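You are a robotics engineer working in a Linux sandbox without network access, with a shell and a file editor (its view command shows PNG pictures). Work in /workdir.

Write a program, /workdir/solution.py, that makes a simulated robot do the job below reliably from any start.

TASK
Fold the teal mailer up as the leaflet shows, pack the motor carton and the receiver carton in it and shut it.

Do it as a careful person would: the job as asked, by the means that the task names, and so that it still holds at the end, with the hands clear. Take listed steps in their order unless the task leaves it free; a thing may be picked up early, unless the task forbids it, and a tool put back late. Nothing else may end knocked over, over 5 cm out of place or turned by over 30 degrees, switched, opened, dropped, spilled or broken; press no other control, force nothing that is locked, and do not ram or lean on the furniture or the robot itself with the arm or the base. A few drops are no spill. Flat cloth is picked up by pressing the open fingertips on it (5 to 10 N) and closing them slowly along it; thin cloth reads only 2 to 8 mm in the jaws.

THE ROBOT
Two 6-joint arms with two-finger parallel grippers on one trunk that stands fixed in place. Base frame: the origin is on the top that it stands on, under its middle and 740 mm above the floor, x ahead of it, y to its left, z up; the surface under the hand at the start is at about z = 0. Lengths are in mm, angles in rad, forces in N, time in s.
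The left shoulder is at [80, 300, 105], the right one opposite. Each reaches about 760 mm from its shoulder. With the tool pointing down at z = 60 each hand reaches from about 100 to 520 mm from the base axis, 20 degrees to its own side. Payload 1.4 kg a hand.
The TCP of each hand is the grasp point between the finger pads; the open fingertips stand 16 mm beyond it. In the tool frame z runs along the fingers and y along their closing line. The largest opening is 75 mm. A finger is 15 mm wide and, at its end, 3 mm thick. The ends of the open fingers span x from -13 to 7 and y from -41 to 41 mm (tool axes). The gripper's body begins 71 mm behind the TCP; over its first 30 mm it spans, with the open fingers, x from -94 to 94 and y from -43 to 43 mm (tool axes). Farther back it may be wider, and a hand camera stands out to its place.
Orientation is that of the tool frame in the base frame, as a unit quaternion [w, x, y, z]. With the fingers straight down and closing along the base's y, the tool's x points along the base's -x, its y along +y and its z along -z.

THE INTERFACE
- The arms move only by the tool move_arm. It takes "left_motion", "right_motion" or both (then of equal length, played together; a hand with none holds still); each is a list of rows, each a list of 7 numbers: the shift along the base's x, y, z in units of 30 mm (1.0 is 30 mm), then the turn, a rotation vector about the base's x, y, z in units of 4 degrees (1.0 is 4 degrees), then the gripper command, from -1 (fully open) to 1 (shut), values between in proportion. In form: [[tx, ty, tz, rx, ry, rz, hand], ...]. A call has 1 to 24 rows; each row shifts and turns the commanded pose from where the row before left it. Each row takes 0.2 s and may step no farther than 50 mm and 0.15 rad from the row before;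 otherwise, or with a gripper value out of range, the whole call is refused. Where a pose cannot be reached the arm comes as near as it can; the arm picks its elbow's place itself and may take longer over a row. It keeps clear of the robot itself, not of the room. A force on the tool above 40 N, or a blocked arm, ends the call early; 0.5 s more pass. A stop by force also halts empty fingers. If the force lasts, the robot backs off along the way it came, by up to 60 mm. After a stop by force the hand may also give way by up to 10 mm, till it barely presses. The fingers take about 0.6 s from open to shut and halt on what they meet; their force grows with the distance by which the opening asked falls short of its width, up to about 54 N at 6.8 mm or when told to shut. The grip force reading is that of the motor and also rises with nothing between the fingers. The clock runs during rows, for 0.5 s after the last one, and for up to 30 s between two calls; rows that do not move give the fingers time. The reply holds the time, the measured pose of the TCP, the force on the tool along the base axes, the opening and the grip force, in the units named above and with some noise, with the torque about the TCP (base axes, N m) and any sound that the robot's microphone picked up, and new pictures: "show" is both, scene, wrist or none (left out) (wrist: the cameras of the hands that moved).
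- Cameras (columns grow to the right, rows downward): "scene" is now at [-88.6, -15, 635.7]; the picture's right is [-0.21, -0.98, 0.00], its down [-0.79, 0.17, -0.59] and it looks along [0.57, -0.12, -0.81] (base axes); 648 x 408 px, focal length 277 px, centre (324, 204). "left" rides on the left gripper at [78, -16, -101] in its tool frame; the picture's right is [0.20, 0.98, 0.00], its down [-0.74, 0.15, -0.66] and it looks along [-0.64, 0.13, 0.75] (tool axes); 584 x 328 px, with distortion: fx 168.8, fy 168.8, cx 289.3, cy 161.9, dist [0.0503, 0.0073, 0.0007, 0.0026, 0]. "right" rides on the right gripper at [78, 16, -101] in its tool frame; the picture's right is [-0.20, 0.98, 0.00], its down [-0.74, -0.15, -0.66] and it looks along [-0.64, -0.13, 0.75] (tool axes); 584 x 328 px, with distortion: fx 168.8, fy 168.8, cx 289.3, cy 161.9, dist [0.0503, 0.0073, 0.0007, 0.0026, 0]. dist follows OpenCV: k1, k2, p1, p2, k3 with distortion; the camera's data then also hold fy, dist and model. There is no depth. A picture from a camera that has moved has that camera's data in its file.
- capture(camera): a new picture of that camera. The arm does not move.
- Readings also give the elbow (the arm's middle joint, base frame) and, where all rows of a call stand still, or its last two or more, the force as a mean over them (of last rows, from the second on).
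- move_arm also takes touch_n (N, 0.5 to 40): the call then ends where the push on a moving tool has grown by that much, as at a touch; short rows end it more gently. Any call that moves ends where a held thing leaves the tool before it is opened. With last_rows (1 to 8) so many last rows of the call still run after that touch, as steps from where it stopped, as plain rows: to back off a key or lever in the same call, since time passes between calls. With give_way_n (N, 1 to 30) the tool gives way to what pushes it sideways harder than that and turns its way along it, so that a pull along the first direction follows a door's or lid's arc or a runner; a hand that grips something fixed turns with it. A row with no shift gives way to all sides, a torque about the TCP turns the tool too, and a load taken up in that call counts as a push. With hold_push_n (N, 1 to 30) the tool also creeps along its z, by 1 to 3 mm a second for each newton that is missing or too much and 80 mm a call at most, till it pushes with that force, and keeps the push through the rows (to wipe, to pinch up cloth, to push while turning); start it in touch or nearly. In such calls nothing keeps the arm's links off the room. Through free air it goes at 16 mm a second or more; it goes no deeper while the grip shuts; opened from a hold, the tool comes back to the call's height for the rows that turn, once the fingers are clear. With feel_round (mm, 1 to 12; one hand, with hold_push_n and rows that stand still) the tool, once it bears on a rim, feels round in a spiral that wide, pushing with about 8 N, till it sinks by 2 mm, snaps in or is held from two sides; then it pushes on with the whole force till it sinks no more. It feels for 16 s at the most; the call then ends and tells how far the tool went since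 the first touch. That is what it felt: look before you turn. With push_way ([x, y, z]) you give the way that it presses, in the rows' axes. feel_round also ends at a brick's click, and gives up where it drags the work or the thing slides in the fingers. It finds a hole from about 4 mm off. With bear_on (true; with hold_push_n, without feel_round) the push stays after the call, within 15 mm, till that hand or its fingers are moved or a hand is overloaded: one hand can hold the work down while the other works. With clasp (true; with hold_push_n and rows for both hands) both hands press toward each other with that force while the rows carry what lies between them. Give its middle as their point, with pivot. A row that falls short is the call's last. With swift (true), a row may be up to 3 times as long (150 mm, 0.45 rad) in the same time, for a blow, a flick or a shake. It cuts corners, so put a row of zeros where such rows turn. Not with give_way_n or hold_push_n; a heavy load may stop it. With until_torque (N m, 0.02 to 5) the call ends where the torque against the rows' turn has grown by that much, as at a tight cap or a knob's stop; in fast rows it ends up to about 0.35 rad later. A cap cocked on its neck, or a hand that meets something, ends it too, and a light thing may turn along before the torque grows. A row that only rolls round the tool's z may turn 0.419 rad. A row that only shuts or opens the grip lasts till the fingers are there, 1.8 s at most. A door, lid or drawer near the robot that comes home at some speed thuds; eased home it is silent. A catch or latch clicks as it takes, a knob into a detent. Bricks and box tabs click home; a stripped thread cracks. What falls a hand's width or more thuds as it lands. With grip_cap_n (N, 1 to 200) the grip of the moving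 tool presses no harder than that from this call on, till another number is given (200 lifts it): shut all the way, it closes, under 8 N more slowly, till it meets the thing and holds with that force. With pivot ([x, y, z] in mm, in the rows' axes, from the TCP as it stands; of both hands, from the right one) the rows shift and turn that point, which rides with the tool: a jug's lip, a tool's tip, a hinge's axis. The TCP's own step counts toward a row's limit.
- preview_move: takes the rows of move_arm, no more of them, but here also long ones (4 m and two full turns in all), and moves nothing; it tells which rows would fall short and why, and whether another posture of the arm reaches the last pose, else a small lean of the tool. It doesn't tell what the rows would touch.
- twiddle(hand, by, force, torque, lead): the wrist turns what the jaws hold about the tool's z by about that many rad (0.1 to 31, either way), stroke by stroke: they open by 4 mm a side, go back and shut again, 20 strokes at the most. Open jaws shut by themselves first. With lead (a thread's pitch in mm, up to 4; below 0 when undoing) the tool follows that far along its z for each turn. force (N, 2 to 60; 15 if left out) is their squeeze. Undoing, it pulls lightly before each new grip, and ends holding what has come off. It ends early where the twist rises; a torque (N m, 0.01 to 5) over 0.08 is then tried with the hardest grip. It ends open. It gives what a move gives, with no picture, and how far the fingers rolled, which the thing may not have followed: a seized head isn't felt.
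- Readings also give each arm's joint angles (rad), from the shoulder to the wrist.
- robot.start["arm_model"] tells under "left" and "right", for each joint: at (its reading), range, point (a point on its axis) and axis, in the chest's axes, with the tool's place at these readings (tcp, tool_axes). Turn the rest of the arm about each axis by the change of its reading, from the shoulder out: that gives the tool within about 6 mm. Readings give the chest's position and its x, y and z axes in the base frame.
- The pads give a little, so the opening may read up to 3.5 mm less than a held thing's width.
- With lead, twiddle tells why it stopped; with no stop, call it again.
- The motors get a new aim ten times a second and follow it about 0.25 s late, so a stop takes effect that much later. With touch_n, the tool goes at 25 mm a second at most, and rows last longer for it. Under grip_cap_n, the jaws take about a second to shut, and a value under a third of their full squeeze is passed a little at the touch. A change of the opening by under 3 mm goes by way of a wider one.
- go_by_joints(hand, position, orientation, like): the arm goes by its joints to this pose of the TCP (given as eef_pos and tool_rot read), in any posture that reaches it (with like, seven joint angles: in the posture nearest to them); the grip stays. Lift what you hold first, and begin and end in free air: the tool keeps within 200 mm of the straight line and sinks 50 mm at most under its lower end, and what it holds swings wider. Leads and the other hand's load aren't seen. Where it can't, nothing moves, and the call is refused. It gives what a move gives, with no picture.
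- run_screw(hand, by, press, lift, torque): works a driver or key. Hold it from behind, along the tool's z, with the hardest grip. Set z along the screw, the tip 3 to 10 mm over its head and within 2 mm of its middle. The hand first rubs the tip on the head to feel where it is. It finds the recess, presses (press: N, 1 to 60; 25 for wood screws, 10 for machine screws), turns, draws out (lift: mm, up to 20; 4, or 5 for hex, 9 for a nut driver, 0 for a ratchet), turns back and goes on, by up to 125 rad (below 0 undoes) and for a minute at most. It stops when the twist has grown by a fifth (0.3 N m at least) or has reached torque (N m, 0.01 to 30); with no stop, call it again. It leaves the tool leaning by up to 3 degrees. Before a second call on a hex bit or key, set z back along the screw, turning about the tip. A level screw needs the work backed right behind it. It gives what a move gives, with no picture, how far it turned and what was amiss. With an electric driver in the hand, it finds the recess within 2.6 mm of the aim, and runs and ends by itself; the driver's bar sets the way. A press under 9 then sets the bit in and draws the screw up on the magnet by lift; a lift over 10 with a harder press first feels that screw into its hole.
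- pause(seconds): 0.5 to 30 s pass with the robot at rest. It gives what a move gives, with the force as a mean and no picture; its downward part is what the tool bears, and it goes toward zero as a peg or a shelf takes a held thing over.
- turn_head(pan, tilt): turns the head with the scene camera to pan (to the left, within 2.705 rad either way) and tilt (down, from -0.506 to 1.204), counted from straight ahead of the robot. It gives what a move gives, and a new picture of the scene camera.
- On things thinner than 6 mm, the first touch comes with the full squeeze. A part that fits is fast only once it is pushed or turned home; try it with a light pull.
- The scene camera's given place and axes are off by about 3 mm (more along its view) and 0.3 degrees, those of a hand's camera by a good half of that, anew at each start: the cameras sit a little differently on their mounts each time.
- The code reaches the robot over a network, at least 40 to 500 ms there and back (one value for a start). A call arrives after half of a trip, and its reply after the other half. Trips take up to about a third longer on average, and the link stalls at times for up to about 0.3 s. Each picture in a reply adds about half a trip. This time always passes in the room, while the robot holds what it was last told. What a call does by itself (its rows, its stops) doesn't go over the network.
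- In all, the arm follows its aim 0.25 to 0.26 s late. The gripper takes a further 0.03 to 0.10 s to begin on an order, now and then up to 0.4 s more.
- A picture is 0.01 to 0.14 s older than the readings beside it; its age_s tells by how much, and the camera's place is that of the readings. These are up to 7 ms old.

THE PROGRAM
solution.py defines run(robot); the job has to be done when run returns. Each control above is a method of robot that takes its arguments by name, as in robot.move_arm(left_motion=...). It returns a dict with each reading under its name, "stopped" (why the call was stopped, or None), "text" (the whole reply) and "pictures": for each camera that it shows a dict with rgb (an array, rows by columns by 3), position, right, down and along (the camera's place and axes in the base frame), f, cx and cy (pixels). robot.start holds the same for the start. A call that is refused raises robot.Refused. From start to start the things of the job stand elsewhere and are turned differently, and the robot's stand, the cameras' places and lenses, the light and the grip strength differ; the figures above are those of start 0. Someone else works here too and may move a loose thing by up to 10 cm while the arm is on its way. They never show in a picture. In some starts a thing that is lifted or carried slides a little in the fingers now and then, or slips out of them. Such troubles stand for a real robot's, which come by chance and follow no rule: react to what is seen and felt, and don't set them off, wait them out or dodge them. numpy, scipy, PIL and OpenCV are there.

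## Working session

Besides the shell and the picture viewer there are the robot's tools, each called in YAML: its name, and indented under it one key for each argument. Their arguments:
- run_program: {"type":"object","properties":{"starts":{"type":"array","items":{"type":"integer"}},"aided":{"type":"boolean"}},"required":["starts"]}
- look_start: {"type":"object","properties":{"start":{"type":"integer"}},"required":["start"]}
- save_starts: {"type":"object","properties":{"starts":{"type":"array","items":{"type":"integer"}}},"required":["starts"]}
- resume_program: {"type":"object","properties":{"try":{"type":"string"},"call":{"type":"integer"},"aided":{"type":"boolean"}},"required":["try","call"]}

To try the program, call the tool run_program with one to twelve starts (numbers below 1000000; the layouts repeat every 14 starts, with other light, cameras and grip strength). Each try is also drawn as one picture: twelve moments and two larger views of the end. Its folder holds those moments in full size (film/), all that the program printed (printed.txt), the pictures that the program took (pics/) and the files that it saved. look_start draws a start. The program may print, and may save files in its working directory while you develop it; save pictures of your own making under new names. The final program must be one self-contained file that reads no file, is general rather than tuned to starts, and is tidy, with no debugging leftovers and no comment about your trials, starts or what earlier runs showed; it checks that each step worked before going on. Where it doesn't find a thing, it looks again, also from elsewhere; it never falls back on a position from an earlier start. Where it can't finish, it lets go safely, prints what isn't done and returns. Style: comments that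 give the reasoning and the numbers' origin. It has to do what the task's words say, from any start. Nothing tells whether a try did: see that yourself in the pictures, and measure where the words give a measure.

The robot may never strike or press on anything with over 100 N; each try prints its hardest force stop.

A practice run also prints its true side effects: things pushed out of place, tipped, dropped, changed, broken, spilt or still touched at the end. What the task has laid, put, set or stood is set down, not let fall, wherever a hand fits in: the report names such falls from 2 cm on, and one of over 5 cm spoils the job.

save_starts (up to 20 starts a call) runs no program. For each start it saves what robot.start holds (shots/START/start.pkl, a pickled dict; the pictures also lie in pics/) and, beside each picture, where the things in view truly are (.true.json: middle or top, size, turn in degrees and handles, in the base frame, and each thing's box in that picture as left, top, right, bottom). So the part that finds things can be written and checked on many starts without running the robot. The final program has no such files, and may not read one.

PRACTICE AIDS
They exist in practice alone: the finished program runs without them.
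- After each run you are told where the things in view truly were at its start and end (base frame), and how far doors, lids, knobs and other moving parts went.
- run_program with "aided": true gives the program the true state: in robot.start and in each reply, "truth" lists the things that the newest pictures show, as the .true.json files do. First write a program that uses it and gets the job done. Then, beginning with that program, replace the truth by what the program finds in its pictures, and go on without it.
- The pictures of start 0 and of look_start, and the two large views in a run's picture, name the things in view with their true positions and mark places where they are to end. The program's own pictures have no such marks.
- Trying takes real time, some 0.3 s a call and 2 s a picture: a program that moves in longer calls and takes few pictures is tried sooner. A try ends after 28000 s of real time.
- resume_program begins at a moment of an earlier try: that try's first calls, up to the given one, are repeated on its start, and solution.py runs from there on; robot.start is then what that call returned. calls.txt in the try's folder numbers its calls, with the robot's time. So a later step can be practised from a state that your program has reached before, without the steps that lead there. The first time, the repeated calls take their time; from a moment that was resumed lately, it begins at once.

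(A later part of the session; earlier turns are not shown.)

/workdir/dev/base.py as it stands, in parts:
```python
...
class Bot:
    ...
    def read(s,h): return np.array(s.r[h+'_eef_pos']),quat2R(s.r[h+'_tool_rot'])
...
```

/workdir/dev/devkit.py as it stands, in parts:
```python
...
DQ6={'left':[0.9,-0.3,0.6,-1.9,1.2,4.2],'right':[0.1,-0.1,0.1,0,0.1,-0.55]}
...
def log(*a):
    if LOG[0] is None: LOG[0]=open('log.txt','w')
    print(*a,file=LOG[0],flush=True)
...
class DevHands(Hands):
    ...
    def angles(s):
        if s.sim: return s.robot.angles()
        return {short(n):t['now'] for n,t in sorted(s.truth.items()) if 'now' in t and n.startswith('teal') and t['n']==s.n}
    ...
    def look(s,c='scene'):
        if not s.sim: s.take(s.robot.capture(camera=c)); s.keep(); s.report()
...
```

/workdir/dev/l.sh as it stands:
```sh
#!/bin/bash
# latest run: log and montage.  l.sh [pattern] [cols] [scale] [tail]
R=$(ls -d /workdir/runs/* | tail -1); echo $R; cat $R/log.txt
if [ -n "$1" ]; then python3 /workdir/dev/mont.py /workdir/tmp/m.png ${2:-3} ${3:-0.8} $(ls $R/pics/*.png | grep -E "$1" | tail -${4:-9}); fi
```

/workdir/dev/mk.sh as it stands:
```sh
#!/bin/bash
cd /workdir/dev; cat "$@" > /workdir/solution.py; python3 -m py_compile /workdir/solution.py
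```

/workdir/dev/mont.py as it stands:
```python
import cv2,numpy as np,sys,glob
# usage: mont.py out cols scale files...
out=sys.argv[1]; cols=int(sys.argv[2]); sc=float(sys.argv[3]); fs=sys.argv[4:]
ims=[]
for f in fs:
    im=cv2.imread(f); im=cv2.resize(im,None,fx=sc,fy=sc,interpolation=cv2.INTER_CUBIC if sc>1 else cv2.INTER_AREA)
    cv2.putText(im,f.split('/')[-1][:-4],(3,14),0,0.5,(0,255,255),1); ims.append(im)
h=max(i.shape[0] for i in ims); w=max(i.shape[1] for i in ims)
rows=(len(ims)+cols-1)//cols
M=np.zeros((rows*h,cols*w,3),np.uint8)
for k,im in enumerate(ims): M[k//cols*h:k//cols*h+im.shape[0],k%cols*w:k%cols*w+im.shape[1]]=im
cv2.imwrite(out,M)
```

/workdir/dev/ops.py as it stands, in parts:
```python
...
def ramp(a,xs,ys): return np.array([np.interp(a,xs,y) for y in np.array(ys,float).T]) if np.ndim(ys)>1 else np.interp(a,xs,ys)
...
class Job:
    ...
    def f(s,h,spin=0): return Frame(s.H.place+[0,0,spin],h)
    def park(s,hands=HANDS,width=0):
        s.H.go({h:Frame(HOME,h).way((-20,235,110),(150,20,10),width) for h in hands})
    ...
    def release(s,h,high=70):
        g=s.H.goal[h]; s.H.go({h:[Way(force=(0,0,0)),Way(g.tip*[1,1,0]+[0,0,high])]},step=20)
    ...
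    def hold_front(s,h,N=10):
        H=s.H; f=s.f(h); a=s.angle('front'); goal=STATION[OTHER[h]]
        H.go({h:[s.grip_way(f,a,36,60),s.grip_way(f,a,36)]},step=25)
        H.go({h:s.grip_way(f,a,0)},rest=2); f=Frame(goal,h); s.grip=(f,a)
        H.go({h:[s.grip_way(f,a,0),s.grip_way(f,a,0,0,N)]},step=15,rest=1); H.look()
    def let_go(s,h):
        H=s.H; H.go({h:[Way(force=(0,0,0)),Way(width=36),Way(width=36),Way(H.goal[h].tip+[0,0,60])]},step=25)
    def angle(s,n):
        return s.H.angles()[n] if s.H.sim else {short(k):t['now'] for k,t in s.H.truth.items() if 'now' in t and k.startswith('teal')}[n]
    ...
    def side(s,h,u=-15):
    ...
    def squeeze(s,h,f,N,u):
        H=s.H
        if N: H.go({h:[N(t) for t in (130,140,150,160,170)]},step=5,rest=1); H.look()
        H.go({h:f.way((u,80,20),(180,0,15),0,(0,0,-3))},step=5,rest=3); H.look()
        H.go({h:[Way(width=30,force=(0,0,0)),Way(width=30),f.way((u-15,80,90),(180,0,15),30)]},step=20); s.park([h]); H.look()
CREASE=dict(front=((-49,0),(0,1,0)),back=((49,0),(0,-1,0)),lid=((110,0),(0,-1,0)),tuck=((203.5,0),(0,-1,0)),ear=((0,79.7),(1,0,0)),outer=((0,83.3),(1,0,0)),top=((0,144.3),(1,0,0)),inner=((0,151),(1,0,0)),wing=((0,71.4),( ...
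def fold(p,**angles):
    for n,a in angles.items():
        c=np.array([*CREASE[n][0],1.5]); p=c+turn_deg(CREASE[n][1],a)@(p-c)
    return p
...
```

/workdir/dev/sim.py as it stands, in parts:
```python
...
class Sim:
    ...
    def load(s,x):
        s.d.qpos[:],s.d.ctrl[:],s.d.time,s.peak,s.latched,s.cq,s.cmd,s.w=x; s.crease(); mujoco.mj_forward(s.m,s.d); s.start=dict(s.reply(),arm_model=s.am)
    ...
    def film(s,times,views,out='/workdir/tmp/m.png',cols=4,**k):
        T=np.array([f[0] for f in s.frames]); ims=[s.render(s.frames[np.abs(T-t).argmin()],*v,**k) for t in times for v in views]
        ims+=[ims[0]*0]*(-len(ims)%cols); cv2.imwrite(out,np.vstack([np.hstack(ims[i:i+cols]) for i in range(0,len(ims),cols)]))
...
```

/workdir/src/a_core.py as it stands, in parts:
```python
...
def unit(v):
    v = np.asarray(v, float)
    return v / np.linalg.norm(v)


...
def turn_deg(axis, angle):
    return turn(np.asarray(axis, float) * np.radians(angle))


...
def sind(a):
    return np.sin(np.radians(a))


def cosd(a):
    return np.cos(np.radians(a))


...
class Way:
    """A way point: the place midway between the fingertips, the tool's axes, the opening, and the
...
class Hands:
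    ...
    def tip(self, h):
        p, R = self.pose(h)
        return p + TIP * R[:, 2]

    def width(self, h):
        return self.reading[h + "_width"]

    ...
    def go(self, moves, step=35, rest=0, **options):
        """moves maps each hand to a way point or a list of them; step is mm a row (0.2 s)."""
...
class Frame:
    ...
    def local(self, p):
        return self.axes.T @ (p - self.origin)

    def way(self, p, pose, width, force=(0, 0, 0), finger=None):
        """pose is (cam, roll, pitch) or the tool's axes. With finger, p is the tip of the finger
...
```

resume_program:
  try: "036_start6"
  call: 102
  aided: true

```text
start 6: the program ran to its end; ended at 273 s after 10 calls; force stops 0; side effects: spares box right side is still touched; spares box right inner is still touched; picture: runs/043_start6/film.png
truly, at the start (base frame, mm): teal mailer middle [261.0, -83.0, 2.0], turned 99.0 degrees; motor carton middle [277.0, -357.0, 10.0], turned -53.0 degrees; teal mailer inside top [257.0, -84.0, 3.0], turned 99.0 degrees; receiver carton middle [250.0, 218.0, 9.0], turned -4.0 degrees; teal mailer left inner wall middle [288.0, -262.0, 2.0], turned to -0.0 degrees (shut 90.0, open 0.0); teal mailer left front ear middle [353.0, -171.0, 2.0], turned to -0.0 degrees (shut 90.0, open 0.0); teal mailer left wall top middle [283.0, -229.0, 2.0], turned to -0.0 degrees (shut 90.0, open 0.0); teal mailer left outer wall middle [278.0, -196.0, 2.0], turned to -0.0 degrees (shut 90.0, open 0.0); teal mailer left back ear middle [199.0, -195.0, 2.0], turned to 0.0 degrees (shut 90.0, open 0.0); teal mailer front wall middle [339.0, -71.0, 2.0], turned to 0.0 degrees (shut 90.0, open 0.0); teal mailer right inner wall middle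 [233.0, 96.0, 2.0], turned to -0.0 degrees (shut 90.0, open 0.0); teal mailer right front ear middle [322.0, 29.0, 2.0], turned to -0.0 degrees (shut 90.0, open 0.0); teal mailer right wall top middle [238.0, 63.0, 2.0], turned to -0.0 degrees (shut 90.0, open 0.0); teal mailer left lid wing middle [120.0, -200.0, 2.0], turned to 0.0 degrees (shut 90.0, open 0.0); teal mailer back wall middle [182.0, -95.0, 2.0], turned to -0.0 degrees (shut 90.0, open 0.0); teal mailer right outer wall middle [243.0, 30.0, 2.0], turned to -0.0 degrees (shut 90.0, open 0.0)
truly, at the end (base frame, mm): teal mailer middle [247.0, 8.0, 2.0], turned -80.0 degrees; motor carton middle [277.0, -357.0, 10.0], turned -53.0 degrees; teal mailer inside top [251.0, 8.0, 3.0], turned -80.0 degrees; receiver carton middle [275.0, 253.0, 9.0], turned -6.0 degrees; teal mailer right inner wall middle [258.0, -59.0, 38.0], turned to 92.0 degrees (shut 90.0, open 0.0); teal mailer right front ear middle [229.0, -77.0, 33.0], turned to 89.1 degrees (shut 90.0, open 0.0); teal mailer right outer wall middle [261.0, -75.0, 32.0], turned to 88.5 degrees (shut 90.0, open 0.0); teal mailer right wall top middle [261.0, -73.0, 64.0], turned to 67.7 degrees (shut 90.0, open 0.0); teal mailer right back ear middle [302.0, -64.0, 37.0], turned to 88.7 degrees (shut 90.0, open 0.0); teal mailer front wall middle [195.0, -1.0, 31.0], turned to 82.4 degrees (shut 90.0, open 0.0); teal mailer back wall middle [308.0, 18.0, 29.0], turned to 64.2 degrees (shut 90.0, open 0.0); teal mailer right lid wing middle [357.0, -69.0, 99.0], turned to 0.5 degrees (shut 90.0, open 0.0); teal mailer left inner wall middle [216.0, 186.0, 2.0], turned to 0.0 degrees (shut 90.0, open 0.0); teal mailer left wall top middle [222.0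, 153.0, 2.0], turned to 0.1 degrees (shut 90.0, open 0.0); teal mailer lid middle [341.0, 24.0, 99.0], turned to 0.4 degrees (shut 90.0, open 0.0); teal mailer left lid wing middle [325.0, 117.0, 99.0], turned to 0.2 degrees (shut 90.0, open 0.0)
truly, parts that move: teal mailer left inner wall turns from 90 (shut) to 0 (open) degrees: -0 at the start, -0 to -0 on the way, 0 at the end; teal mailer left front ear turns from 90 (shut) to 0 (open) degrees: -0 at the start, -0 to -0 on the way, -0 at the end; teal mailer left wall top turns from 90 (shut) to 0 (open) degrees: -0 at the start, -0 to 0.1 on the way, 0.1 at the end; teal mailer left outer wall turns from 90 (shut) to 0 (open) degrees: -0 at the start, -0 to -0 on the way, -0 at the end; teal mailer left back ear turns from 90 (shut) to 0 (open) degrees: 0 at the start, 0 to 0 on the way, 0 at the end; teal mailer front wall turns from 90 (shut) to 0 (open) degrees: 0 at the start, 0 to 82.4 on the way, 82.4 at the end; teal mailer right inner wall turns from 90 (shut) to 0 (open) degrees: -0 at the start, -0 to 109.3 on the way, 92 at the end; teal mailer right front ear turns from 90 (shut) to 0 (open) degrees: -0 at the start, -0 to 89.8 on the way, 89.1 at the end
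```

```bash
cd /workdir/dev; ./l.sh
```

```text
/workdir/runs/043_start6
start [88.8, 77.9, 87.8, 64.3, 82.4] 18.4
#103 t258.1 r [-11.9  80.5  32.2] err [0.7 0.1 0.2] F [ 0.  -0.1  0.1] w 8.8
     [247.  14.   8.] tilt 1 back=64 front=82 Rbe=90 Rfe=90 Rin=109 Rout=90 Rtop=71 
cap30 [90.2, 70.8, 109.3, 64.2, 82.4] 8.8
#104 t259.7 r [-12.9  80.4  30.7] err [-0.3  0.  -0.3] F [-0.2  0.1 -3.7] w 8.8
     [247.  14.   8.] tilt 0  
cap8 [90.3, 70.9, 109.3, 64.2, 82.4] 8.8
#105 t261.3 r [-13.1  80.7  30.2] err [-0.5  0.3 -0.8] F [-0.2  0.1 -9.3] w 8.8
down10 31 [90.3, 70.9, 109.3, 64.2, 82.4] 8.8
#106 t262.7 r [-13.6  81.1  29.9] err [-1.   0.7  0.9] F [  0.1  -0.1 -14.6] w 8.8
down14 29 [90.3, 70.9, 109.2, 64.2, 82.4] 8.8
#107 t264.3 r [-13.3  81.7  29.4] err [-0.7  1.3  5.4] F [  0.7  -0.6 -18.6] w 8.8
down15 24 [90.3, 70.9, 109.2, 64.2, 82.4] 8.8
#108 t265.9 r [-14.3  83.1  27.7] err [-1.7  2.7  8.7] F [  1.3  -1.1 -21.1] w 8.8
down15 19 [90.3, 70.9, 109.2, 64.2, 82.4] 8.8
#109 t267.4 r [-15.   83.4  25.1] err [-2.4  3.  11.1] F [  1.7  -1.3 -23. ] w 8.8
down15 14 [90.3, 71.2, 108.9, 64.2, 82.4] 8.8
#110 t269.0 r [-15.   83.3  24.6] err [-2.4  2.9 15.6] F [  2.4  -1.8 -26.1] w 8.8
down15 9 [90.3, 71.9, 108.2, 64.2, 82.4] 8.8
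#111 t271.0 r [-12.  82.  31.] err [ 4.4 -1.   6.4] F [ 0.3 -0.7 -3.8] w 8.8
     [247.  14.   9.] tilt 0 Rin=108 Rtop=72 
free [90.0, 72.5, 107.7, 64.2, 82.4] 8.8
#112 t273.0 r [-12.4  76.   31. ] err [ 4.4 -0.8  6.4] F [ 0.2 -0.8 -3.8] w 23.8
     [247.   8.  10.] tilt 0 Rin=92 Rout=88 Rtop=68 
open [88.5, 67.7, 92.0, 64.2, 82.4] 23.8
```

```bash
cd /workdir/dev; cat > m1.py <<'EOF'
def run(robot):
    H=DevHands(robot,DQ6,('036_start6',102)); J=Job(H); h='right'; f=J.f(h); u=-15
    def say(t): log(t,[J.angle(n) for n in('Rout','Rtop','Rin','back','front')],H.width(h))
    try:
        say('start')
        H.go({h:f.way((u,80,28),(180,0,15),0)},step=5,rest=2); say('full')
        H.go({h:Way(width=13)},rest=2); say('w13')
        H.go({h:Way(width=0)},rest=4,grip_cap_n=6); say('cap6')
        for z,N in((27,8),(24,11),(20,11),(16,11),(12,11)):
            H.go({h:f.way((u,80,z),(180,0,15),0,(0,0,-N))},rest=1,step=3); say(f'down{N} {z}')
        t=f.local(H.tip(h)); H.go({h:f.way(t,(180,0,15),0,(0,0,0))},rest=1); say('free')
        H.go({h:Way(width=24)},rest=3,grip_cap_n=200); say('open')
    except GiveUp as e: log('GIVEUP',e)
EOF
./mk.sh ../src/a_core.py devkit.py ops.py m1.py
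```

```text
(no output)
```

resume_program:
  try: "036_start6"
  call: 102
  aided: true

```text
start 6: the program ran to its end; ended at 273 s after 10 calls; force stops 0; side effects: spares box right side is still touched; spares box right inner is still touched; picture: runs/044_start6/film.png
truly, at the start (base frame, mm): teal mailer middle [261.0, -83.0, 2.0], turned 99.0 degrees; motor carton middle [277.0, -357.0, 10.0], turned -53.0 degrees; teal mailer inside top [257.0, -84.0, 3.0], turned 99.0 degrees; receiver carton middle [250.0, 218.0, 9.0], turned -4.0 degrees; teal mailer left inner wall middle [288.0, -262.0, 2.0], turned to -0.0 degrees (shut 90.0, open 0.0); teal mailer left front ear middle [353.0, -171.0, 2.0], turned to -0.0 degrees (shut 90.0, open 0.0); teal mailer left wall top middle [283.0, -229.0, 2.0], turned to -0.0 degrees (shut 90.0, open 0.0); teal mailer left outer wall middle [278.0, -196.0, 2.0], turned to -0.0 degrees (shut 90.0, open 0.0); teal mailer left back ear middle [199.0, -195.0, 2.0], turned to 0.0 degrees (shut 90.0, open 0.0); teal mailer front wall middle [339.0, -71.0, 2.0], turned to 0.0 degrees (shut 90.0, open 0.0); teal mailer right inner wall middle [233.0, 96.0, 2.0], turned to -0.0 degrees (shut 90.0, open 0.0); teal mailer right front ear middle [322.0, 29.0, 2.0], turned to -0.0 degrees (shut 90.0, open 0.0); teal mailer right wall top middle [238.0, 63.0, 2.0], turned to -0.0 degrees (shut 90.0, open 0.0); teal mailer left lid wing middle [120.0, -200.0, 2.0], turned to 0.0 degrees (shut 90.0, open 0.0); teal mailer back wall middle [182.0, -95.0, 2.0], turned to -0.0 degrees (shut 90.0, open 0.0); teal mailer right outer wall middle [243.0, 30.0, 2.0], turned to -0.0 degrees (shut 90.0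, open 0.0)
truly, at the end (base frame, mm): teal mailer middle [247.0, 10.0, 2.0], turned -80.0 degrees; motor carton middle [277.0, -357.0, 10.0], turned -53.0 degrees; teal mailer inside top [251.0, 10.0, 3.0], turned -80.0 degrees; receiver carton middle [275.0, 253.0, 9.0], turned -8.0 degrees; teal mailer right front ear middle [229.0, -75.0, 33.0], turned to 89.1 degrees (shut 90.0, open 0.0); teal mailer right inner wall middle [258.0, -57.0, 38.0], turned to 92.3 degrees (shut 90.0, open 0.0); teal mailer right outer wall middle [261.0, -73.0, 32.0], turned to 88.4 degrees (shut 90.0, open 0.0); teal mailer right wall top middle [261.0, -71.0, 64.0], turned to 66.7 degrees (shut 90.0, open 0.0); teal mailer right back ear middle [302.0, -62.0, 37.0], turned to 88.6 degrees (shut 90.0, open 0.0); teal mailer front wall middle [194.0, 0.0, 31.0], turned to 82.3 degrees (shut 90.0, open 0.0); teal mailer back wall middle [308.0, 20.0, 29.0], turned to 63.9 degrees (shut 90.0, open 0.0); teal mailer right lid wing middle [358.0, -67.0, 99.0], turned to 0.5 degrees (shut 90.0, open 0.0); teal mailer left inner wall middle [215.0, 188.0, 2.0], turned to -0.0 degrees (shut 90.0, open 0.0); teal mailer left wall top middle [221.0, 155.0, 2.0], turned to -0.0 degrees (shut 90.0, open 0.0); teal mailer lid middle [342.0, 26.0, 99.0], turned to 0.3 degrees (shut 90.0, open 0.0); teal mailer left lid wing middle [325.0, 119.0, 99.0], turned to 0.2 degrees (shut 90.0, open 0.0)
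truly, parts that move: teal mailer left inner wall turns from 90 (shut) to 0 (open) degrees: -0 at the start, -0 to -0 on the way, -0 at the end; teal mailer left front ear turns from 90 (shut) to 0 (open) degrees: -0 at the start, -0 to -0 on the way, -0 at the end; teal mailer left wall top turns from 90 (shut) to 0 (open) degrees: -0 at the start, -0 to -0 on the way, -0 at the end; teal mailer left outer wall turns from 90 (shut) to 0 (open) degrees: -0 at the start, -0 to -0 on the way, -0 at the end; teal mailer left back ear turns from 90 (shut) to 0 (open) degrees: 0 at the start, 0 to 0 on the way, 0 at the end; teal mailer front wall turns from 90 (shut) to 0 (open) degrees: 0 at the start, 0 to 82.4 on the way, 82.3 at the end; teal mailer right inner wall turns from 90 (shut) to 0 (open) degrees: -0 at the start, -0 to 110.7 on the way, 92.3 at the end; teal mailer right front ear turns from 90 (shut) to 0 (open) degrees: -0 at the start, -0 to 89.5 on the way, 89.1 at the end
```

```bash
cd /workdir/dev; ./l.sh
```

```text
/workdir/runs/044_start6
start [88.8, 77.9, 87.8, 64.3, 82.4] 18.4
#103 t257.9 r [-13.3  80.5  31.2] err [ 2.2 -2.5  3.2] F [ 0.  -0.1 -1.8] w 8.5
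     [248.  17.   9.] tilt 0 back=64 front=82 Rbe=89 Rfe=90 Rin=109 Rout=90 Rtop=71 
full [89.9, 70.9, 109.2, 64.2, 82.4] 8.5
#104 t259.5 r [-13.3  79.8  31.1] err [ 2.1 -2.2  3.1] F [-0.  -0.1 -1.8] w 12.9
     [248.  16.   9.] tilt 0 Rin=102 
w13 [89.4, 72.3, 101.7, 64.1, 82.4] 12.9
#105 t261.7 r [-13.9  80.5  30.3] err [ 1.6 -2.4  2.3] F [-0.   0.  -1.2] w 8.5
     [248.  17.   9.] tilt 0 Rin=111 
cap6 [90.0, 69.4, 110.7, 64.1, 82.4] 8.5
#106 t263.3 r [-14.1  81.5  29.8] err [ 1.4 -1.5  2.8] F [ 0.2 -0.2 -9.6] w 8.5
     [248.  17.   9.] tilt 0  
down8 27 [90.0, 69.4, 110.6, 64.1, 82.4] 8.5
#107 t264.6 r [-14.2  81.7  29.4] err [ 1.2 -1.2  5.4] F [  0.6  -0.5 -14.4] w 8.5
down11 24 [90.0, 69.5, 110.6, 64.1, 82.4] 8.5
#108 t266.2 r [-14.2  81.8  29.2] err [ 1.3 -1.2  9.2] F [  1.1  -1.  -17. ] w 8.5
down11 20 [90.0, 69.5, 110.5, 64.1, 82.4] 8.5
#109 t267.8 r [-15.1  82.1  28.2] err [ 0.3 -0.9 12.2] F [  1.6  -1.2 -19.3] w 8.5
down11 16 [90.0, 69.6, 110.4, 64.1, 82.4] 8.5
#110 t269.4 r [-15.6  83.3  27. ] err [-0.1  0.3 15. ] F [  2.1  -1.7 -21.4] w 8.5
down11 12 [90.0, 69.7, 110.3, 64.1, 82.4] 8.5
#111 t271.2 r [-13.   80.7  31.9] err [ 1.3 -0.7  4.9] F [ 0.3 -0.4 -3.1] w 8.5
     [247.  15.   9.] tilt 0  
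free [90.0, 69.8, 110.3, 64.1, 82.4] 8.5
#112 t273.1 r [-13.4  75.9  32.4] err [ 1.4 -0.3  5.4] F [ 0.5 -0.6 -3.4] w 23.8
     [247.  10.  10.] tilt 0 Rin=92 Rtop=67 
open [88.4, 66.7, 92.3, 63.9, 82.3] 23.8
```

```bash
cd /workdir/dev; cat > m1.py <<'EOF'
def run(robot):
    H=DevHands(robot,DQ6,('036_start6',102)); J=Job(H); h='right'; f=J.f(h); u=-15
    def say(t): log(t,[J.angle(n) for n in('Rout','Rtop','Rin','back','front')],H.width(h),H.reading[h+'_grip_force'])
    try:
        say('start')
        H.go({h:f.way((u,80,28),(180,0,15),9.6)},step=5,rest=2); say('9.6')
        for z,N in((25,4),(20,6),(15,6),(10,6)):
            H.go({h:f.way((u,80,z),(180,0,15),9.6,(0,0,-N))},rest=1,step=3); say(f'down{N} {z}')
        t=f.local(H.tip(h)); H.go({h:f.way(t,(180,0,15),9.6,(0,0,0))},rest=1); say('free')
        H.go({h:Way(width=24)},rest=3,grip_cap_n=200); say('open')
    except GiveUp as e: log('GIVEUP',e)
EOF
./mk.sh ../src/a_core.py devkit.py ops.py m1.py
```

```text
(no output)
```

resume_program:
  try: "036_start6"
  call: 102
  aided: true

```text
start 6: the program ran to its end; ended at 270 s after 8 calls; force stops 0; side effects: none; picture: runs/045_start6/film.png
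truly, at the start (base frame, mm): teal mailer middle [261.0, -83.0, 2.0], turned 99.0 degrees; motor carton middle [277.0, -357.0, 10.0], turned -53.0 degrees; teal mailer inside top [257.0, -84.0, 3.0], turned 99.0 degrees; receiver carton middle [250.0, 218.0, 9.0], turned -4.0 degrees; teal mailer left inner wall middle [288.0, -262.0, 2.0], turned to -0.0 degrees (shut 90.0, open 0.0); teal mailer left front ear middle [353.0, -171.0, 2.0], turned to -0.0 degrees (shut 90.0, open 0.0); teal mailer left wall top middle [283.0, -229.0, 2.0], turned to -0.0 degrees (shut 90.0, open 0.0); teal mailer left outer wall middle [278.0, -196.0, 2.0], turned to -0.0 degrees (shut 90.0, open 0.0); teal mailer left back ear middle [199.0, -195.0, 2.0], turned to 0.0 degrees (shut 90.0, open 0.0); teal mailer front wall middle [339.0, -71.0, 2.0], turned to 0.0 degrees (shut 90.0, open 0.0); teal mailer right inner wall middle [233.0, 96.0, 2.0], turned to -0.0 degrees (shut 90.0, open 0.0); teal mailer right front ear middle [322.0, 29.0, 2.0], turned to -0.0 degrees (shut 90.0, open 0.0); teal mailer right wall top middle [238.0, 63.0, 2.0], turned to -0.0 degrees (shut 90.0, open 0.0); teal mailer left lid wing middle [120.0, -200.0, 2.0], turned to 0.0 degrees (shut 90.0, open 0.0); teal mailer back wall middle [182.0, -95.0, 2.0], turned to -0.0 degrees (shut 90.0, open 0.0); teal mailer right outer wall middle [243.0, 30.0, 2.0], turned to -0.0 degrees (shut 90.0, open 0.0)
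truly, at the end (base frame, mm): teal mailer middle [246.0, 19.0, 2.0], turned -81.0 degrees; motor carton middle [277.0, -357.0, 10.0], turned -53.0 degrees; teal mailer inside top [250.0, 19.0, 3.0], turned -81.0 degrees; receiver carton middle [275.0, 254.0, 9.0], turned -8.0 degrees; teal mailer right front ear middle [227.0, -65.0, 33.0], turned to 89.3 degrees (shut 90.0, open 0.0); teal mailer right outer wall middle [259.0, -64.0, 32.0], turned to 89.5 degrees (shut 90.0, open 0.0); teal mailer right inner wall middle [258.0, -57.0, 34.0], turned to 97.1 degrees (shut 90.0, open 0.0); teal mailer right wall top middle [258.0, -61.0, 63.0], turned to 82.1 degrees (shut 90.0, open 0.0); teal mailer right back ear middle [300.0, -54.0, 37.0], turned to 89.2 degrees (shut 90.0, open 0.0); teal mailer front wall middle [194.0, 11.0, 31.0], turned to 82.4 degrees (shut 90.0, open 0.0); teal mailer back wall middle [308.0, 28.0, 29.0], turned to 64.2 degrees (shut 90.0, open 0.0); teal mailer left inner wall middle [219.0, 197.0, 2.0], turned to 0.0 degrees (shut 90.0, open 0.0); teal mailer right lid wing middle [355.0, -60.0, 99.0], turned to 0.5 degrees (shut 90.0, open 0.0); teal mailer left wall top middle [224.0, 165.0, 2.0], turned to 0.1 degrees (shut 90.0, open 0.0); teal mailer left lid wing middle [327.0, 126.0, 99.0], turned to 0.2 degrees (shut 90.0, open 0.0); teal mailer lid middle [341.0, 33.0, 99.0], turned to 0.3 degrees (shut 90.0, open 0.0)
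truly, parts that move: teal mailer left inner wall turns from 90 (shut) to 0 (open) degrees: -0 at the start, -0 to -0 on the way, 0 at the end; teal mailer left front ear turns from 90 (shut) to 0 (open) degrees: -0 at the start, -0 to -0 on the way, -0 at the end; teal mailer left wall top turns from 90 (shut) to 0 (open) degrees: -0 at the start, -0 to 0.1 on the way, 0.1 at the end; teal mailer left outer wall turns from 90 (shut) to 0 (open) degrees: -0 at the start, -0 to -0 on the way, -0 at the end; teal mailer left back ear turns from 90 (shut) to 0 (open) degrees: 0 at the start, 0 to 0 on the way, 0 at the end; teal mailer front wall turns from 90 (shut) to 0 (open) degrees: 0 at the start, 0 to 82.4 on the way, 82.4 at the end; teal mailer right inner wall turns from 90 (shut) to 0 (open) degrees: -0 at the start, -0 to 109.9 on the way, 97.1 at the end; teal mailer right front ear turns from 90 (shut) to 0 (open) degrees: -0 at the start, -0 to 89.5 on the way, 89.3 at the end
```

```bash
cd /workdir/dev; ./l.sh
```

```text
/workdir/runs/045_start6
start [88.8, 77.9, 87.8, 64.3, 82.4] 18.4 1.0
  TEXT ['stopped in row 4 (right hand): the held thing left the tool; the commanded pose is now the measured one']
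#104 t259.6 r [-13.3  80.3  30.9] err [ 1.2 -2.8  2.9] F [ 0.1  0.1 -1.5] w 9.2
     [247.  17.   9.] tilt 0 back=64 front=82 Rbe=89 Rfe=90 Rin=110 Rout=90 Rtop=70 
9.6 [89.9, 70.2, 109.9, 64.2, 82.4] 9.2 4.4
#105 t261.0 r [-13.6  81.1  28.1] err [ 1.1 -3.   3.1] F [ 0.2  0.1 -5.6] w 9.5
     [247.  18.   9.] tilt 0 Rin=101 Rtop=80 
down4 25 [89.6, 79.7, 100.6, 64.2, 82.4] 9.5 5.3
  TEXT ['heard: click']
#106 t262.6 r [-13.9  81.6  22.5] err [ 0.9 -3.5  2.5] F [ 0.1  0.2 -7.1] w 9.5
     [247.  19.   9.] tilt 0 Rin=98 Rtop=82 
down6 20 [89.6, 82.0, 98.4, 64.2, 82.4] 9.5 5.3
#107 t264.2 r [-13.4  81.3  16. ] err [ 1.4 -3.8  1. ] F [-0.2  0.5 -5.9] w 9.5
     [247.  19.   9.] tilt 0  
down6 15 [89.6, 82.6, 97.8, 64.2, 82.4] 9.5 4.9
#108 t265.8 r [-13.5  81.   11.3] err [ 1.3 -4.   1.3] F [-0.2  0.5 -6.2] w 9.2
down6 10 [89.6, 82.9, 97.5, 64.2, 82.4] 9.2 5.2
#109 t267.4 r [-13.5  80.8  11.9] err [-1.  -0.4  0.6] F [ 0.2 -0.  -0.3] w 9.2
     [246.  19.   9.] tilt 0  
free [89.9, 82.9, 97.5, 64.2, 82.4] 9.2 5.5
#110 t269.4 r [-13.7  80.4  11.9] err [-1.2 -0.8  0.6] F [ 0.2  0.  -0.2] w 24.1
open [89.5, 82.1, 97.1, 64.2, 82.4] 24.1 0.0
```

```bash
cd /workdir/dev; python3 - <<'EOF'
s=open('ops.py').read()
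a=s.index("        H.go({h:f.way((u,80,20),(180,0,15),0,(0,0,-3))},step=5,rest=3); H.look()")
b=s.index("CREASE=dict")
s=s[:a]+'''        H.go({h:f.way((u,80,28),(180,0,15),9.6)},step=5,rest=2)
        H.go({h:[f.way((u,80,26),(180,0,15),9.6,(0,0,-5)),f.way((u,80,12),(180,0,15),9.6,(0,0,-6))]},step=2.5,rest=1)
        H.go({h:Way(force=(0,0,0))},rest=1); t=f.local(H.tip(h))
        H.go({h:[Way(width=30),Way(width=30),f.way((u-10,t[1],80),(180,0,15),30)]},step=20)
        H.go({h:[Way(width=0),f.way((0,t[1]-3,72),(180,10,15),0),f.way((0,t[1]-3,65),(180,10,15),0),f.way((0,t[1]-3,64),(180,10,15),0,(0,0,-16))]},step=6,rest=2)
        s.release(h,90); s.park([h]); H.look()
'''+s[b:]
open('ops.py','w').write(s)
EOF
cat > m1.py <<'EOF'
def run(robot):
    H=DevHands(robot,DQ6,('036_start6',102)); J=Job(H); h='right'; f=J.f(h); u=-15
    try:
        J.squeeze(h,f,None,u)
        J.hold_front('right'); J.side('left')
        J.hold_front('right',3); J.let_go('right'); J.park()
    except GiveUp as e: log('GIVEUP',e)
EOF
./mk.sh ../src/a_core.py devkit.py ops.py m1.py
```

```text
(no output)
```

resume_program:
  try: "036_start6"
  call: 102
  aided: true

```text
start 6: the program ran to its end; ended at 351 s after 42 calls; force stops 0; side effects: none; picture: runs/046_start6/film.png
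truly, at the start (base frame, mm): teal mailer middle [261.0, -83.0, 2.0], turned 99.0 degrees; motor carton middle [277.0, -357.0, 10.0], turned -53.0 degrees; teal mailer inside top [257.0, -84.0, 3.0], turned 99.0 degrees; receiver carton middle [250.0, 218.0, 9.0], turned -4.0 degrees; teal mailer left inner wall middle [288.0, -262.0, 2.0], turned to -0.0 degrees (shut 90.0, open 0.0); teal mailer left front ear middle [353.0, -171.0, 2.0], turned to -0.0 degrees (shut 90.0, open 0.0); teal mailer left wall top middle [283.0, -229.0, 2.0], turned to -0.0 degrees (shut 90.0, open 0.0); teal mailer left outer wall middle [278.0, -196.0, 2.0], turned to -0.0 degrees (shut 90.0, open 0.0); teal mailer left back ear middle [199.0, -195.0, 2.0], turned to 0.0 degrees (shut 90.0, open 0.0); teal mailer front wall middle [339.0, -71.0, 2.0], turned to 0.0 degrees (shut 90.0, open 0.0); teal mailer right inner wall middle [233.0, 96.0, 2.0], turned to -0.0 degrees (shut 90.0, open 0.0); teal mailer right front ear middle [322.0, 29.0, 2.0], turned to -0.0 degrees (shut 90.0, open 0.0); teal mailer right wall top middle [238.0, 63.0, 2.0], turned to -0.0 degrees (shut 90.0, open 0.0); teal mailer left lid wing middle [120.0, -200.0, 2.0], turned to 0.0 degrees (shut 90.0, open 0.0); teal mailer back wall middle [182.0, -95.0, 2.0], turned to -0.0 degrees (shut 90.0, open 0.0); teal mailer right outer wall middle [243.0, 30.0, 2.0], turned to -0.0 degrees (shut 90.0, open 0.0)
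truly, at the end (base frame, mm): teal mailer middle [249.0, -68.0, 2.0], turned -104.0 degrees; motor carton middle [277.0, -357.0, 10.0], turned -53.0 degrees; teal mailer inside top [253.0, -69.0, 3.0], turned -104.0 degrees; receiver carton middle [274.0, 252.0, 9.0], turned -7.0 degrees; teal mailer right wall top middle [230.0, -146.0, 63.0], turned to 84.3 degrees (shut 90.0, open 0.0); teal mailer right lid wing middle [319.0, -183.0, 99.0], turned to 0.5 degrees (shut 90.0, open 0.0); teal mailer right outer wall middle [229.0, -150.0, 32.0], turned to 89.5 degrees (shut 90.0, open 0.0); teal mailer right back ear middle [271.0, -157.0, 37.0], turned to 89.2 degrees (shut 90.0, open 0.0); teal mailer right inner wall middle [231.0, -143.0, 34.0], turned to 95.0 degrees (shut 90.0, open 0.0); teal mailer right front ear middle [199.0, -138.0, 33.0], turned to 89.3 degrees (shut 90.0, open 0.0); teal mailer lid middle [343.0, -92.0, 99.0], turned to -0.1 degrees (shut 90.0, open 0.0); teal mailer back wall middle [310.0, -84.0, 29.0], turned to 64.2 degrees (shut 90.0, open 0.0); teal mailer front wall middle [198.0, -56.0, 31.0], turned to 82.3 degrees (shut 90.0, open 0.0); teal mailer tuck flap middle [374.0, -100.0, 166.0], turned to 0.7 degrees (shut 90.0, open 0.0); teal mailer left front ear middle [238.0, 17.0, 33.0], turned to 89.4 degrees (shut 90.0, open 0.0); teal mailer left wall top middle [269.0, 9.0, 64.0], turned to 69.8 degrees (shut 90.0, open 0.0)
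truly, parts that move: teal mailer left inner wall turns from 90 (shut) to 0 (open) degrees: -0 at the start, -0 to 108.6 on the way, 108.3 at the end; teal mailer left front ear turns from 90 (shut) to 0 (open) degrees: -0 at the start, -0 to 92.9 on the way, 89.4 at the end; teal mailer left wall top turns from 90 (shut) to 0 (open) degrees: -0 at the start, -0 to 87.5 on the way, 69.8 at the end; teal mailer left outer wall turns from 90 (shut) to 0 (open) degrees: -0 at the start, -0 to 90.7 on the way, 89.7 at the end; teal mailer left back ear turns from 90 (shut) to 0 (open) degrees: 0 at the start, 0 to 90.8 on the way, 89.3 at the end; teal mailer front wall turns from 90 (shut) to 0 (open) degrees: 0 at the start, 0 to 82.5 on the way, 82.3 at the end; teal mailer right inner wall turns from 90 (shut) to 0 (open) degrees: -0 at the start, -0 to 109.9 on the way, 95 at the end; teal mailer right front ear turns from 90 (shut) to 0 (open) degrees: -0 at the start, -0 to 89.5 on the way, 89.3 at the end
```

```bash
cd /workdir/dev; ./l.sh scene 3 0.8 6
```

```text
/workdir/runs/046_start6
  TEXT ['stopped in row 4 (right hand): the held thing left the tool; the commanded pose is now the measured one']
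#104 t259.6 r [-13.3  80.3  30.9] err [ 1.2 -2.8  2.9] F [ 0.1  0.1 -1.5] w 9.2
     [247.  17.   9.] tilt 0 back=64 front=82 Rbe=89 Rfe=90 Rin=110 Rout=90 Rtop=70 
  TEXT ['heard: click']
#105 t262.4 r [-13.3  81.6  13.7] err [ 1.5 -3.5  1.7] F [-0.   0.3 -6.5] w 9.5
     [247.  19.   9.] tilt 0 Rin=97 Rtop=83 
#106 t264.0 r [-13.   81.   14.3] err [ 1.8 -4.1  2.3] F [-0.1  0.3 -0.9] w 9.2
     [247.  19.   9.] tilt 0  
#107 t266.9 r [-26.   80.7  77.8] err [-1.2 -0.3 -2.2] F [ 0.1 -0.   1.2] w 30.3
#108 t270.8 r [-2.3 79.2 64.4] err [-2.5  1.3  0.4] F [  0.2  -0.3 -16.2] w 0.0
     [247.  19.   9.] tilt 0 Rin=94 Rtop=85 
#109 t273.1 r [-1.1 78.3 88.3] err [-1.3  0.3 -1.7] F [0.2 0.  0.7] w 0.0
     [247.  19.   9.] tilt 0  
#110 t275.2 r [-73.2 268.9 108.5] err [ 1.3  3.3 -1.5] F [-0.3 -1.1 -1.2] w 0.0
     [247.  19.   9.] tilt 0 Lbe=74 Lfe=79 
     [247.  19.   9.] tilt 0  
#112 t280.0 r [-57.7  49.8  36.2] err [-4.1  1.8  0. ] F [ 0.6 -0.2 -1.5] w 36.0
#113 t281.8 r [-54.   50.4  35.2] err [-3.4  1.9 -1. ] F [ 0.1 -0.1 -0.6] w 2.4
     [244.  19.   9.] tilt 0  
#114 t284.6 r [-52.1  51.4  33.5] err [-3.   3.5 -2.7] F [ 0.2  0.1 -9.6] w 2.4
     [245. -68. -13.] tilt 0  
#116 t287.5 r [-51.2  51.3  63. ] err [-1.3  1.1 -1.2] F [0.1 0.2 0.2] w 2.4
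#116 t287.5 l [-22.6 238.4  29.3] err [-1.7  0.2 -0.7] F [0.2 0.  0.3] w 0.0
     [247. -67. -14.] tilt 0  
#117 t290.1 l [-22.7 188.7   2.3] err [-2.7  0.5 -1.7] F [-0.  -0.3  0.1] w 0.0
#119 t293.2 r [-52.5  51.9  33.3] err [-1.4  2.4 -2.9] F [ -0.    0.4 -10.7] w 2.4
#119 t293.2 l [-23.3 189.3  10.5] err [-2.1  0.7 -1.4] F [ 0.  -0.7 -0.3] w 0.0
     [248. -68. -14.] tilt 0 Lin=4 Lout=9 Ltop=5 
#120 t297.8 l [-19.8  89.  105. ] err [-0.4  2.2 -3.2] F [ 0.1 -1.1  0.4] w 0.0
     [248. -68. -14.] tilt 0 Lbe=85 Lfe=88 Lin=6 Lout=82 Ltop=7 
     [248. -68. -14.] tilt 0  
#122 t301.7 l [-21.   98.4  77.9] err [-1.3 -0.7 -0.8] F [-0.7  2.2  1.1] w 75.1
     [248. -68. -14.] tilt 0 Lbe=89 Lfe=89 Lin=4 Lout=90 Ltop=5 
#123 t305.2 l [-19.5  58.7  56.7] err [-0.5 -2.   0.9] F [-0.   0.8 -0.2] w 68.0
     [248. -68. -14.] tilt 0 Lbe=91 Lfe=93 Lin=12 Ltop=58 
     [248. -68. -14.] tilt 0  
#125 t308.7 l [-17.5  59.1  39.6] err [ 1.5 -2.3  4.8] F [ 0.3 -0.5 -2.4] w 49.6
     [248. -68. -14.] tilt 0 Lfe=90 Lin=26 Ltop=87 
     [248. -68. -14.] tilt 0  
#127 t312.2 r [-50.2  49.4  96. ] err [ 0.9 -0.1 -0.2] F [-0.2  0.3  0. ] w 36.4
#128 t315.0 r [ 13.9 189.4 111.5] err [0.7 0.  1.5] F [-0.  -0.2 -0.7] w 0.0
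#129 t318.7 l [-19.8  74.3  27.1] err [ 4.1 -7.2  5.6] F [ 0.2  0.6 -2. ] w 18.7
     [251. -75. -14.] tilt 0 Lbe=89 Lin=88 Ltop=79 
     [251. -75. -14.] tilt 0  
#131 t321.2 l [-18.7  78.4  28.9] err [ 1.3 -5.5  0.9] F [0.1 0.6 0.1] w 9.9
     [249. -73. -13.] tilt 1 Lin=108 Ltop=70 
#132 t324.1 l [-18.2  78.4  15.3] err [ 0.6 -4.8  3.3] F [ 0.   0.6 -7.4] w 10.2
     [248. -72. -13.] tilt 0  
#133 t325.7 l [-18.   78.2  15.6] err [ 0.9 -5.   3.6] F [ 0.2  0.6 -1.5] w 10.2
#134 t328.1 l [-30.   79.4  77.9] err [-1.2  1.1 -2.1] F [-0.  -0.1  0.8] w 30.3
#135 t332.1 l [-4.8 75.4 63.2] err [-1.   0.2 -0.8] F [ -0.4   0.3 -15.8] w 0.0
#136 t334.3 l [-4.7 73.5 86.4] err [-0.9 -1.7 -3.6] F [0.1 0.7 1.8] w 0.0
#137 t336.8 l [-95.7 271.9 110.5] err [ 1.  -0.4  0.5] F [-0.1  0.4  0.7] w 0.0
#139 t340.9 r [-53.3  47.5  35.6] err [ 0.3 -0.5 -0.6] F [-0.4  0.4  0.6] w 36.0
#140 t342.7 r [-52.5  48.9  34.8] err [ 0.9 -0.1 -1.3] F [-0.7  0.6  1.2] w 2.4
     [248. -71. -13.] tilt 1  
#141 t344.4 r [-52.7  47.9  34.9] err [-0.3 -0.8 -1.3] F [-0.3  0.6 -1.8] w 2.4
     [249. -69. -14.] tilt 0  
#143 t347.5 r [-54.1  47.3  97.8] err [-2.  -2.4  1.6] F [ 0.5 -0.3 -2.3] w 36.4
     [249. -68. -14.] tilt 0  
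#144 t350.3 l [-101.5  266.3  110.4] err [-0.  -0.1  0.4] F [-0.   0.1  0.5] w 0.0
#144 t350.3 r [  9.8 187.7 111.1] err [-2.4 -2.   1.1] F [1.  1.1 1.9] w 0.0
```

```bash
cd /workdir/dev; cat rs.py; python3 - <<'EOF'
import pickle,numpy as np
d=pickle.load(open('/workdir/shots/6/start.pkl','rb'))
print(np.round(d['arm_model']['right']['range'],2)); print(np.round(d['arm_model']['right']['point']))
EOF
ls /workdir/runs/046*/pics | tail -3; python3 mont.py /workdir/tmp/m.png 2 1.0 $(ls /workdir/runs/046*/pics/*.png | tail -1) /workdir/runs/046*/film/$(ls /workdir/runs/046*/film | tail -1)
```

```text
# run a built program on the replica: python3 rs.py files...  (the last defines test(Sim))
import sys
src=''.join(open(f).read() for f in sys.argv[1:] if f.endswith('.py')); ARGS=[a for a in sys.argv[1:] if not a.endswith('.py')]
open('/workdir/tmp/built.py','w').write(src)
from sim import Sim
exec(compile(src,'/workdir/tmp/built.py','exec')); LOG[0]=sys.stdout; test()
[[-2.58  3.02]
 [-1.54  2.06]
 [ 0.    0.  ]
 [ 0.03  3.05]
 [-1.54  1.54]
 [ 0.03  3.11]
 [-2.06  2.06]]
[[  60. -300.  -41.]
 [  80. -300.    0.]
 [  80. -300.    0.]
 [ 196. -299.  237.]
 [ 447. -297.  255.]
 [ 485. -297.  180.]
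 [ 445. -296.  146.]]
177_scene.png
181_scene.json
181_scene.png
```

View /workdir/tmp/m.png

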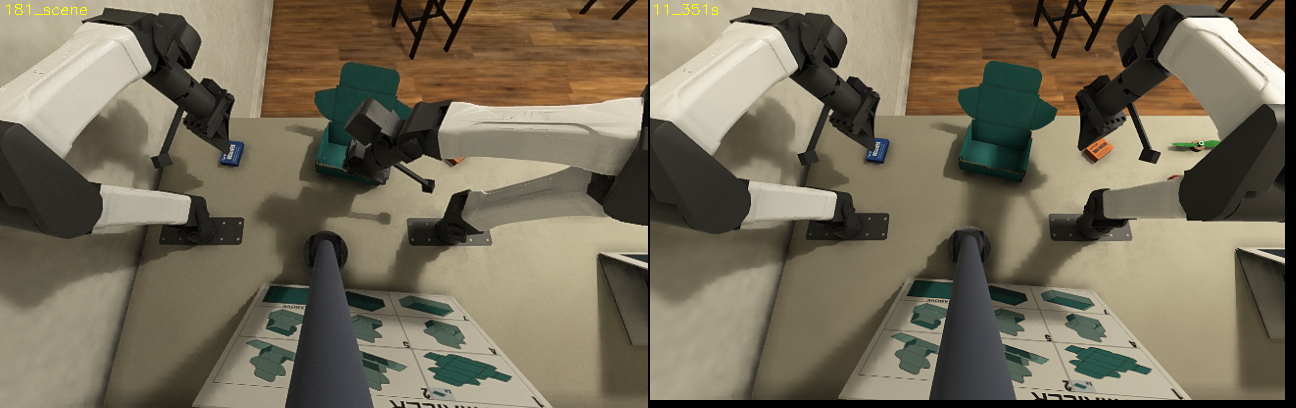

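```bash
cd /workdir/dev; cat >> ops.py <<'EOF'
def axes(z,x):
    z=unit(z); x=unit(np.array(x,float)-z*(z@x)); return np.array([x,np.cross(z,x),z]).T
def spin(**angles):
    R=np.eye(3)
    for n,a in angles.items(): R=turn_deg(CREASE[n][1],a)@R
    return R
def reseat(s,h,w=9.1,u=-15):
    H=s.H; f=s.f(h)
    H.go({h:[f.way((u-10,78,85),(180,0,15),36),f.way((u,78,28),(180,0,15),36)]},step=20)
    H.go({h:f.way((u,80,28),(180,0,15),w)},step=5,rest=3)
    H.go({h:[f.way((u,80,26),(180,0,15),w,(0,0,-6)),f.way((u,80,12),(180,0,15),w,(0,0,-8))]},step=2.5,rest=1); log('grip',H.reading.get(h+'_grip_force'))
    H.go({h:Way(force=(0,0,0))},rest=1); t=f.local(H.tip(h))
    H.go({h:[Way(width=30),Way(width=30),f.way((u-10,t[1],80),(180,0,15),30)]},step=20); s.park([h])
def tuck(s,h,peak=145,tilt=8):
    H=s.H; f=s.f(h); b=s.angle('back')
    def W(k,w=0,out=0):
        A=dict(tuck=k,back=b)
        return f.way(fold((228,50+out,1.5),**A),spin(**A)@axes((-sind(tilt),-cosd(tilt),0),(-1,0,0)),w)
    H.go({h:[W(0,50,95),W(0,50)]},step=25)
    H.go({h:W(0)},rest=3)
    H.go({h:[W(k) for k in np.linspace(0,peak,12)]},step=12,rest=1); H.look()
    r=0.615*peak-7
    H.go({h:[W(k) for k in np.linspace(peak,r,5)]},step=15)
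    H.go({h:[W(r,30),W(r,30),W(r,30,95)]},step=20)
def wing(s,h,peak=162,b=90,tilt=27):
    H=s.H; f=s.f(h); r=40; b0=s.angle('back')
    def W(a,b=b,out=0,w=None):
        off=1.5+3*max(cosd(a),0); n=r*sind(a)-off*cosd(a)
        if w is None: w=60 if a<100 else min(60,n+ramp(a,[100,130],[12,1.5]))
        return f.way(fold((160,71.4+r*cosd(a)+off*sind(a)+out,1.5+n),back=b),spin(back=b)@axes((-sind(tilt),-cosd(tilt),0),(-1,0,0)),w,finger=(-1,0,0))
    H.go({h:[W(0,b0-12,60),W(0,b0-12)]},step=25)
    H.go({h:[W(0,x) for x in np.linspace(b0-12,b,4)]+[W(a) for a in np.linspace(0,100,9)]},step=12,rest=1)
    H.go({h:[W(a) for a in np.linspace(100,peak,8)]},step=8,rest=2); H.look()
    H.go({h:[W(a,w=72) for a in np.linspace(peak-20,85,4)]+[W(85,out=70,w=72)]},step=15)
Job.reseat=reseat; Job.tuck=tuck; Job.wing=wing
TRAY=dict(front=82,back=64,**{s+n:90 for s in 'LR' for n in('fe','be','out','top','in')})
EOF
cat > m1.py <<'EOF'
def run(robot):
    H=DevHands(robot,DQ6,('046_start6',144)); J=Job(H)
def test():
    S=Sim(place=(249,-68,-14),edge=400,angles=TRAY); H=DevHands(S); J=Job(H)
    try:
        J.park(); J.hold_front('right'); t0=S.d.time
        J.tuck('left'); J.wing('left'); J.park(['left']); J.let_go('right'); J.park()
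        J.hold_front('left'); J.wing('right'); J.park(['right'])
    except GiveUp as e: log('GIVEUP',e)
    S.film(np.linspace(t0,t0+34,12),[(150,30)],c=(280,-40,110),sc=0.8)
EOF
python3 rs.py ../src/a_core.py devkit.py ops.py m1.py
```

```text
#1 t1.8 l [-104.6  266.   111.2] err [-3.1 -0.4  1.2] F [ 0.4 -0.2 -0.6] w 0
#1 t1.8 r [  9.5 190.4 111.2] err [-2.7  0.7  1.2] F [ 0.2 -0.3 -1. ] w 0
     [249. -68. -14.] tilt 0 front=82 back=62 Lfe=90 Lbe=90 Lout=90 Ltop=90 Lin=90 Rfe=90 Rbe=90 Rout=90 Rtop=90 Rin=90 | click L:1 click R:1
#2 t4.5 r [-54.7  49.9  33.9] err [-0.9  1.9 -2.2] F [-0.1  0.2  1.3] w 36.0
     [249. -68. -14.] tilt 0  | 
#3 t5.4 r [-53.6  49.3  34.2] err [-0.1  1.3 -2. ] F [-0.3  0.3  1.4] w 2.5
     [248.7 -67.8 -14. ] tilt 0  | r_pad/front:60
#4 t6.7 r [-53.4  49.4  34. ] err [-1.2  2.1 -2.1] F [-0.   0.3 -8.8] w 2.5
     [248.2 -70.2 -14. ] tilt 0  | r_pad/front:60
  UNREACH left [397.4  52.7 154.6] 1.2 [0.22, 0.66, 1.21, 1.52, 0.21, -1.27]
GIVEUP unreachable
```

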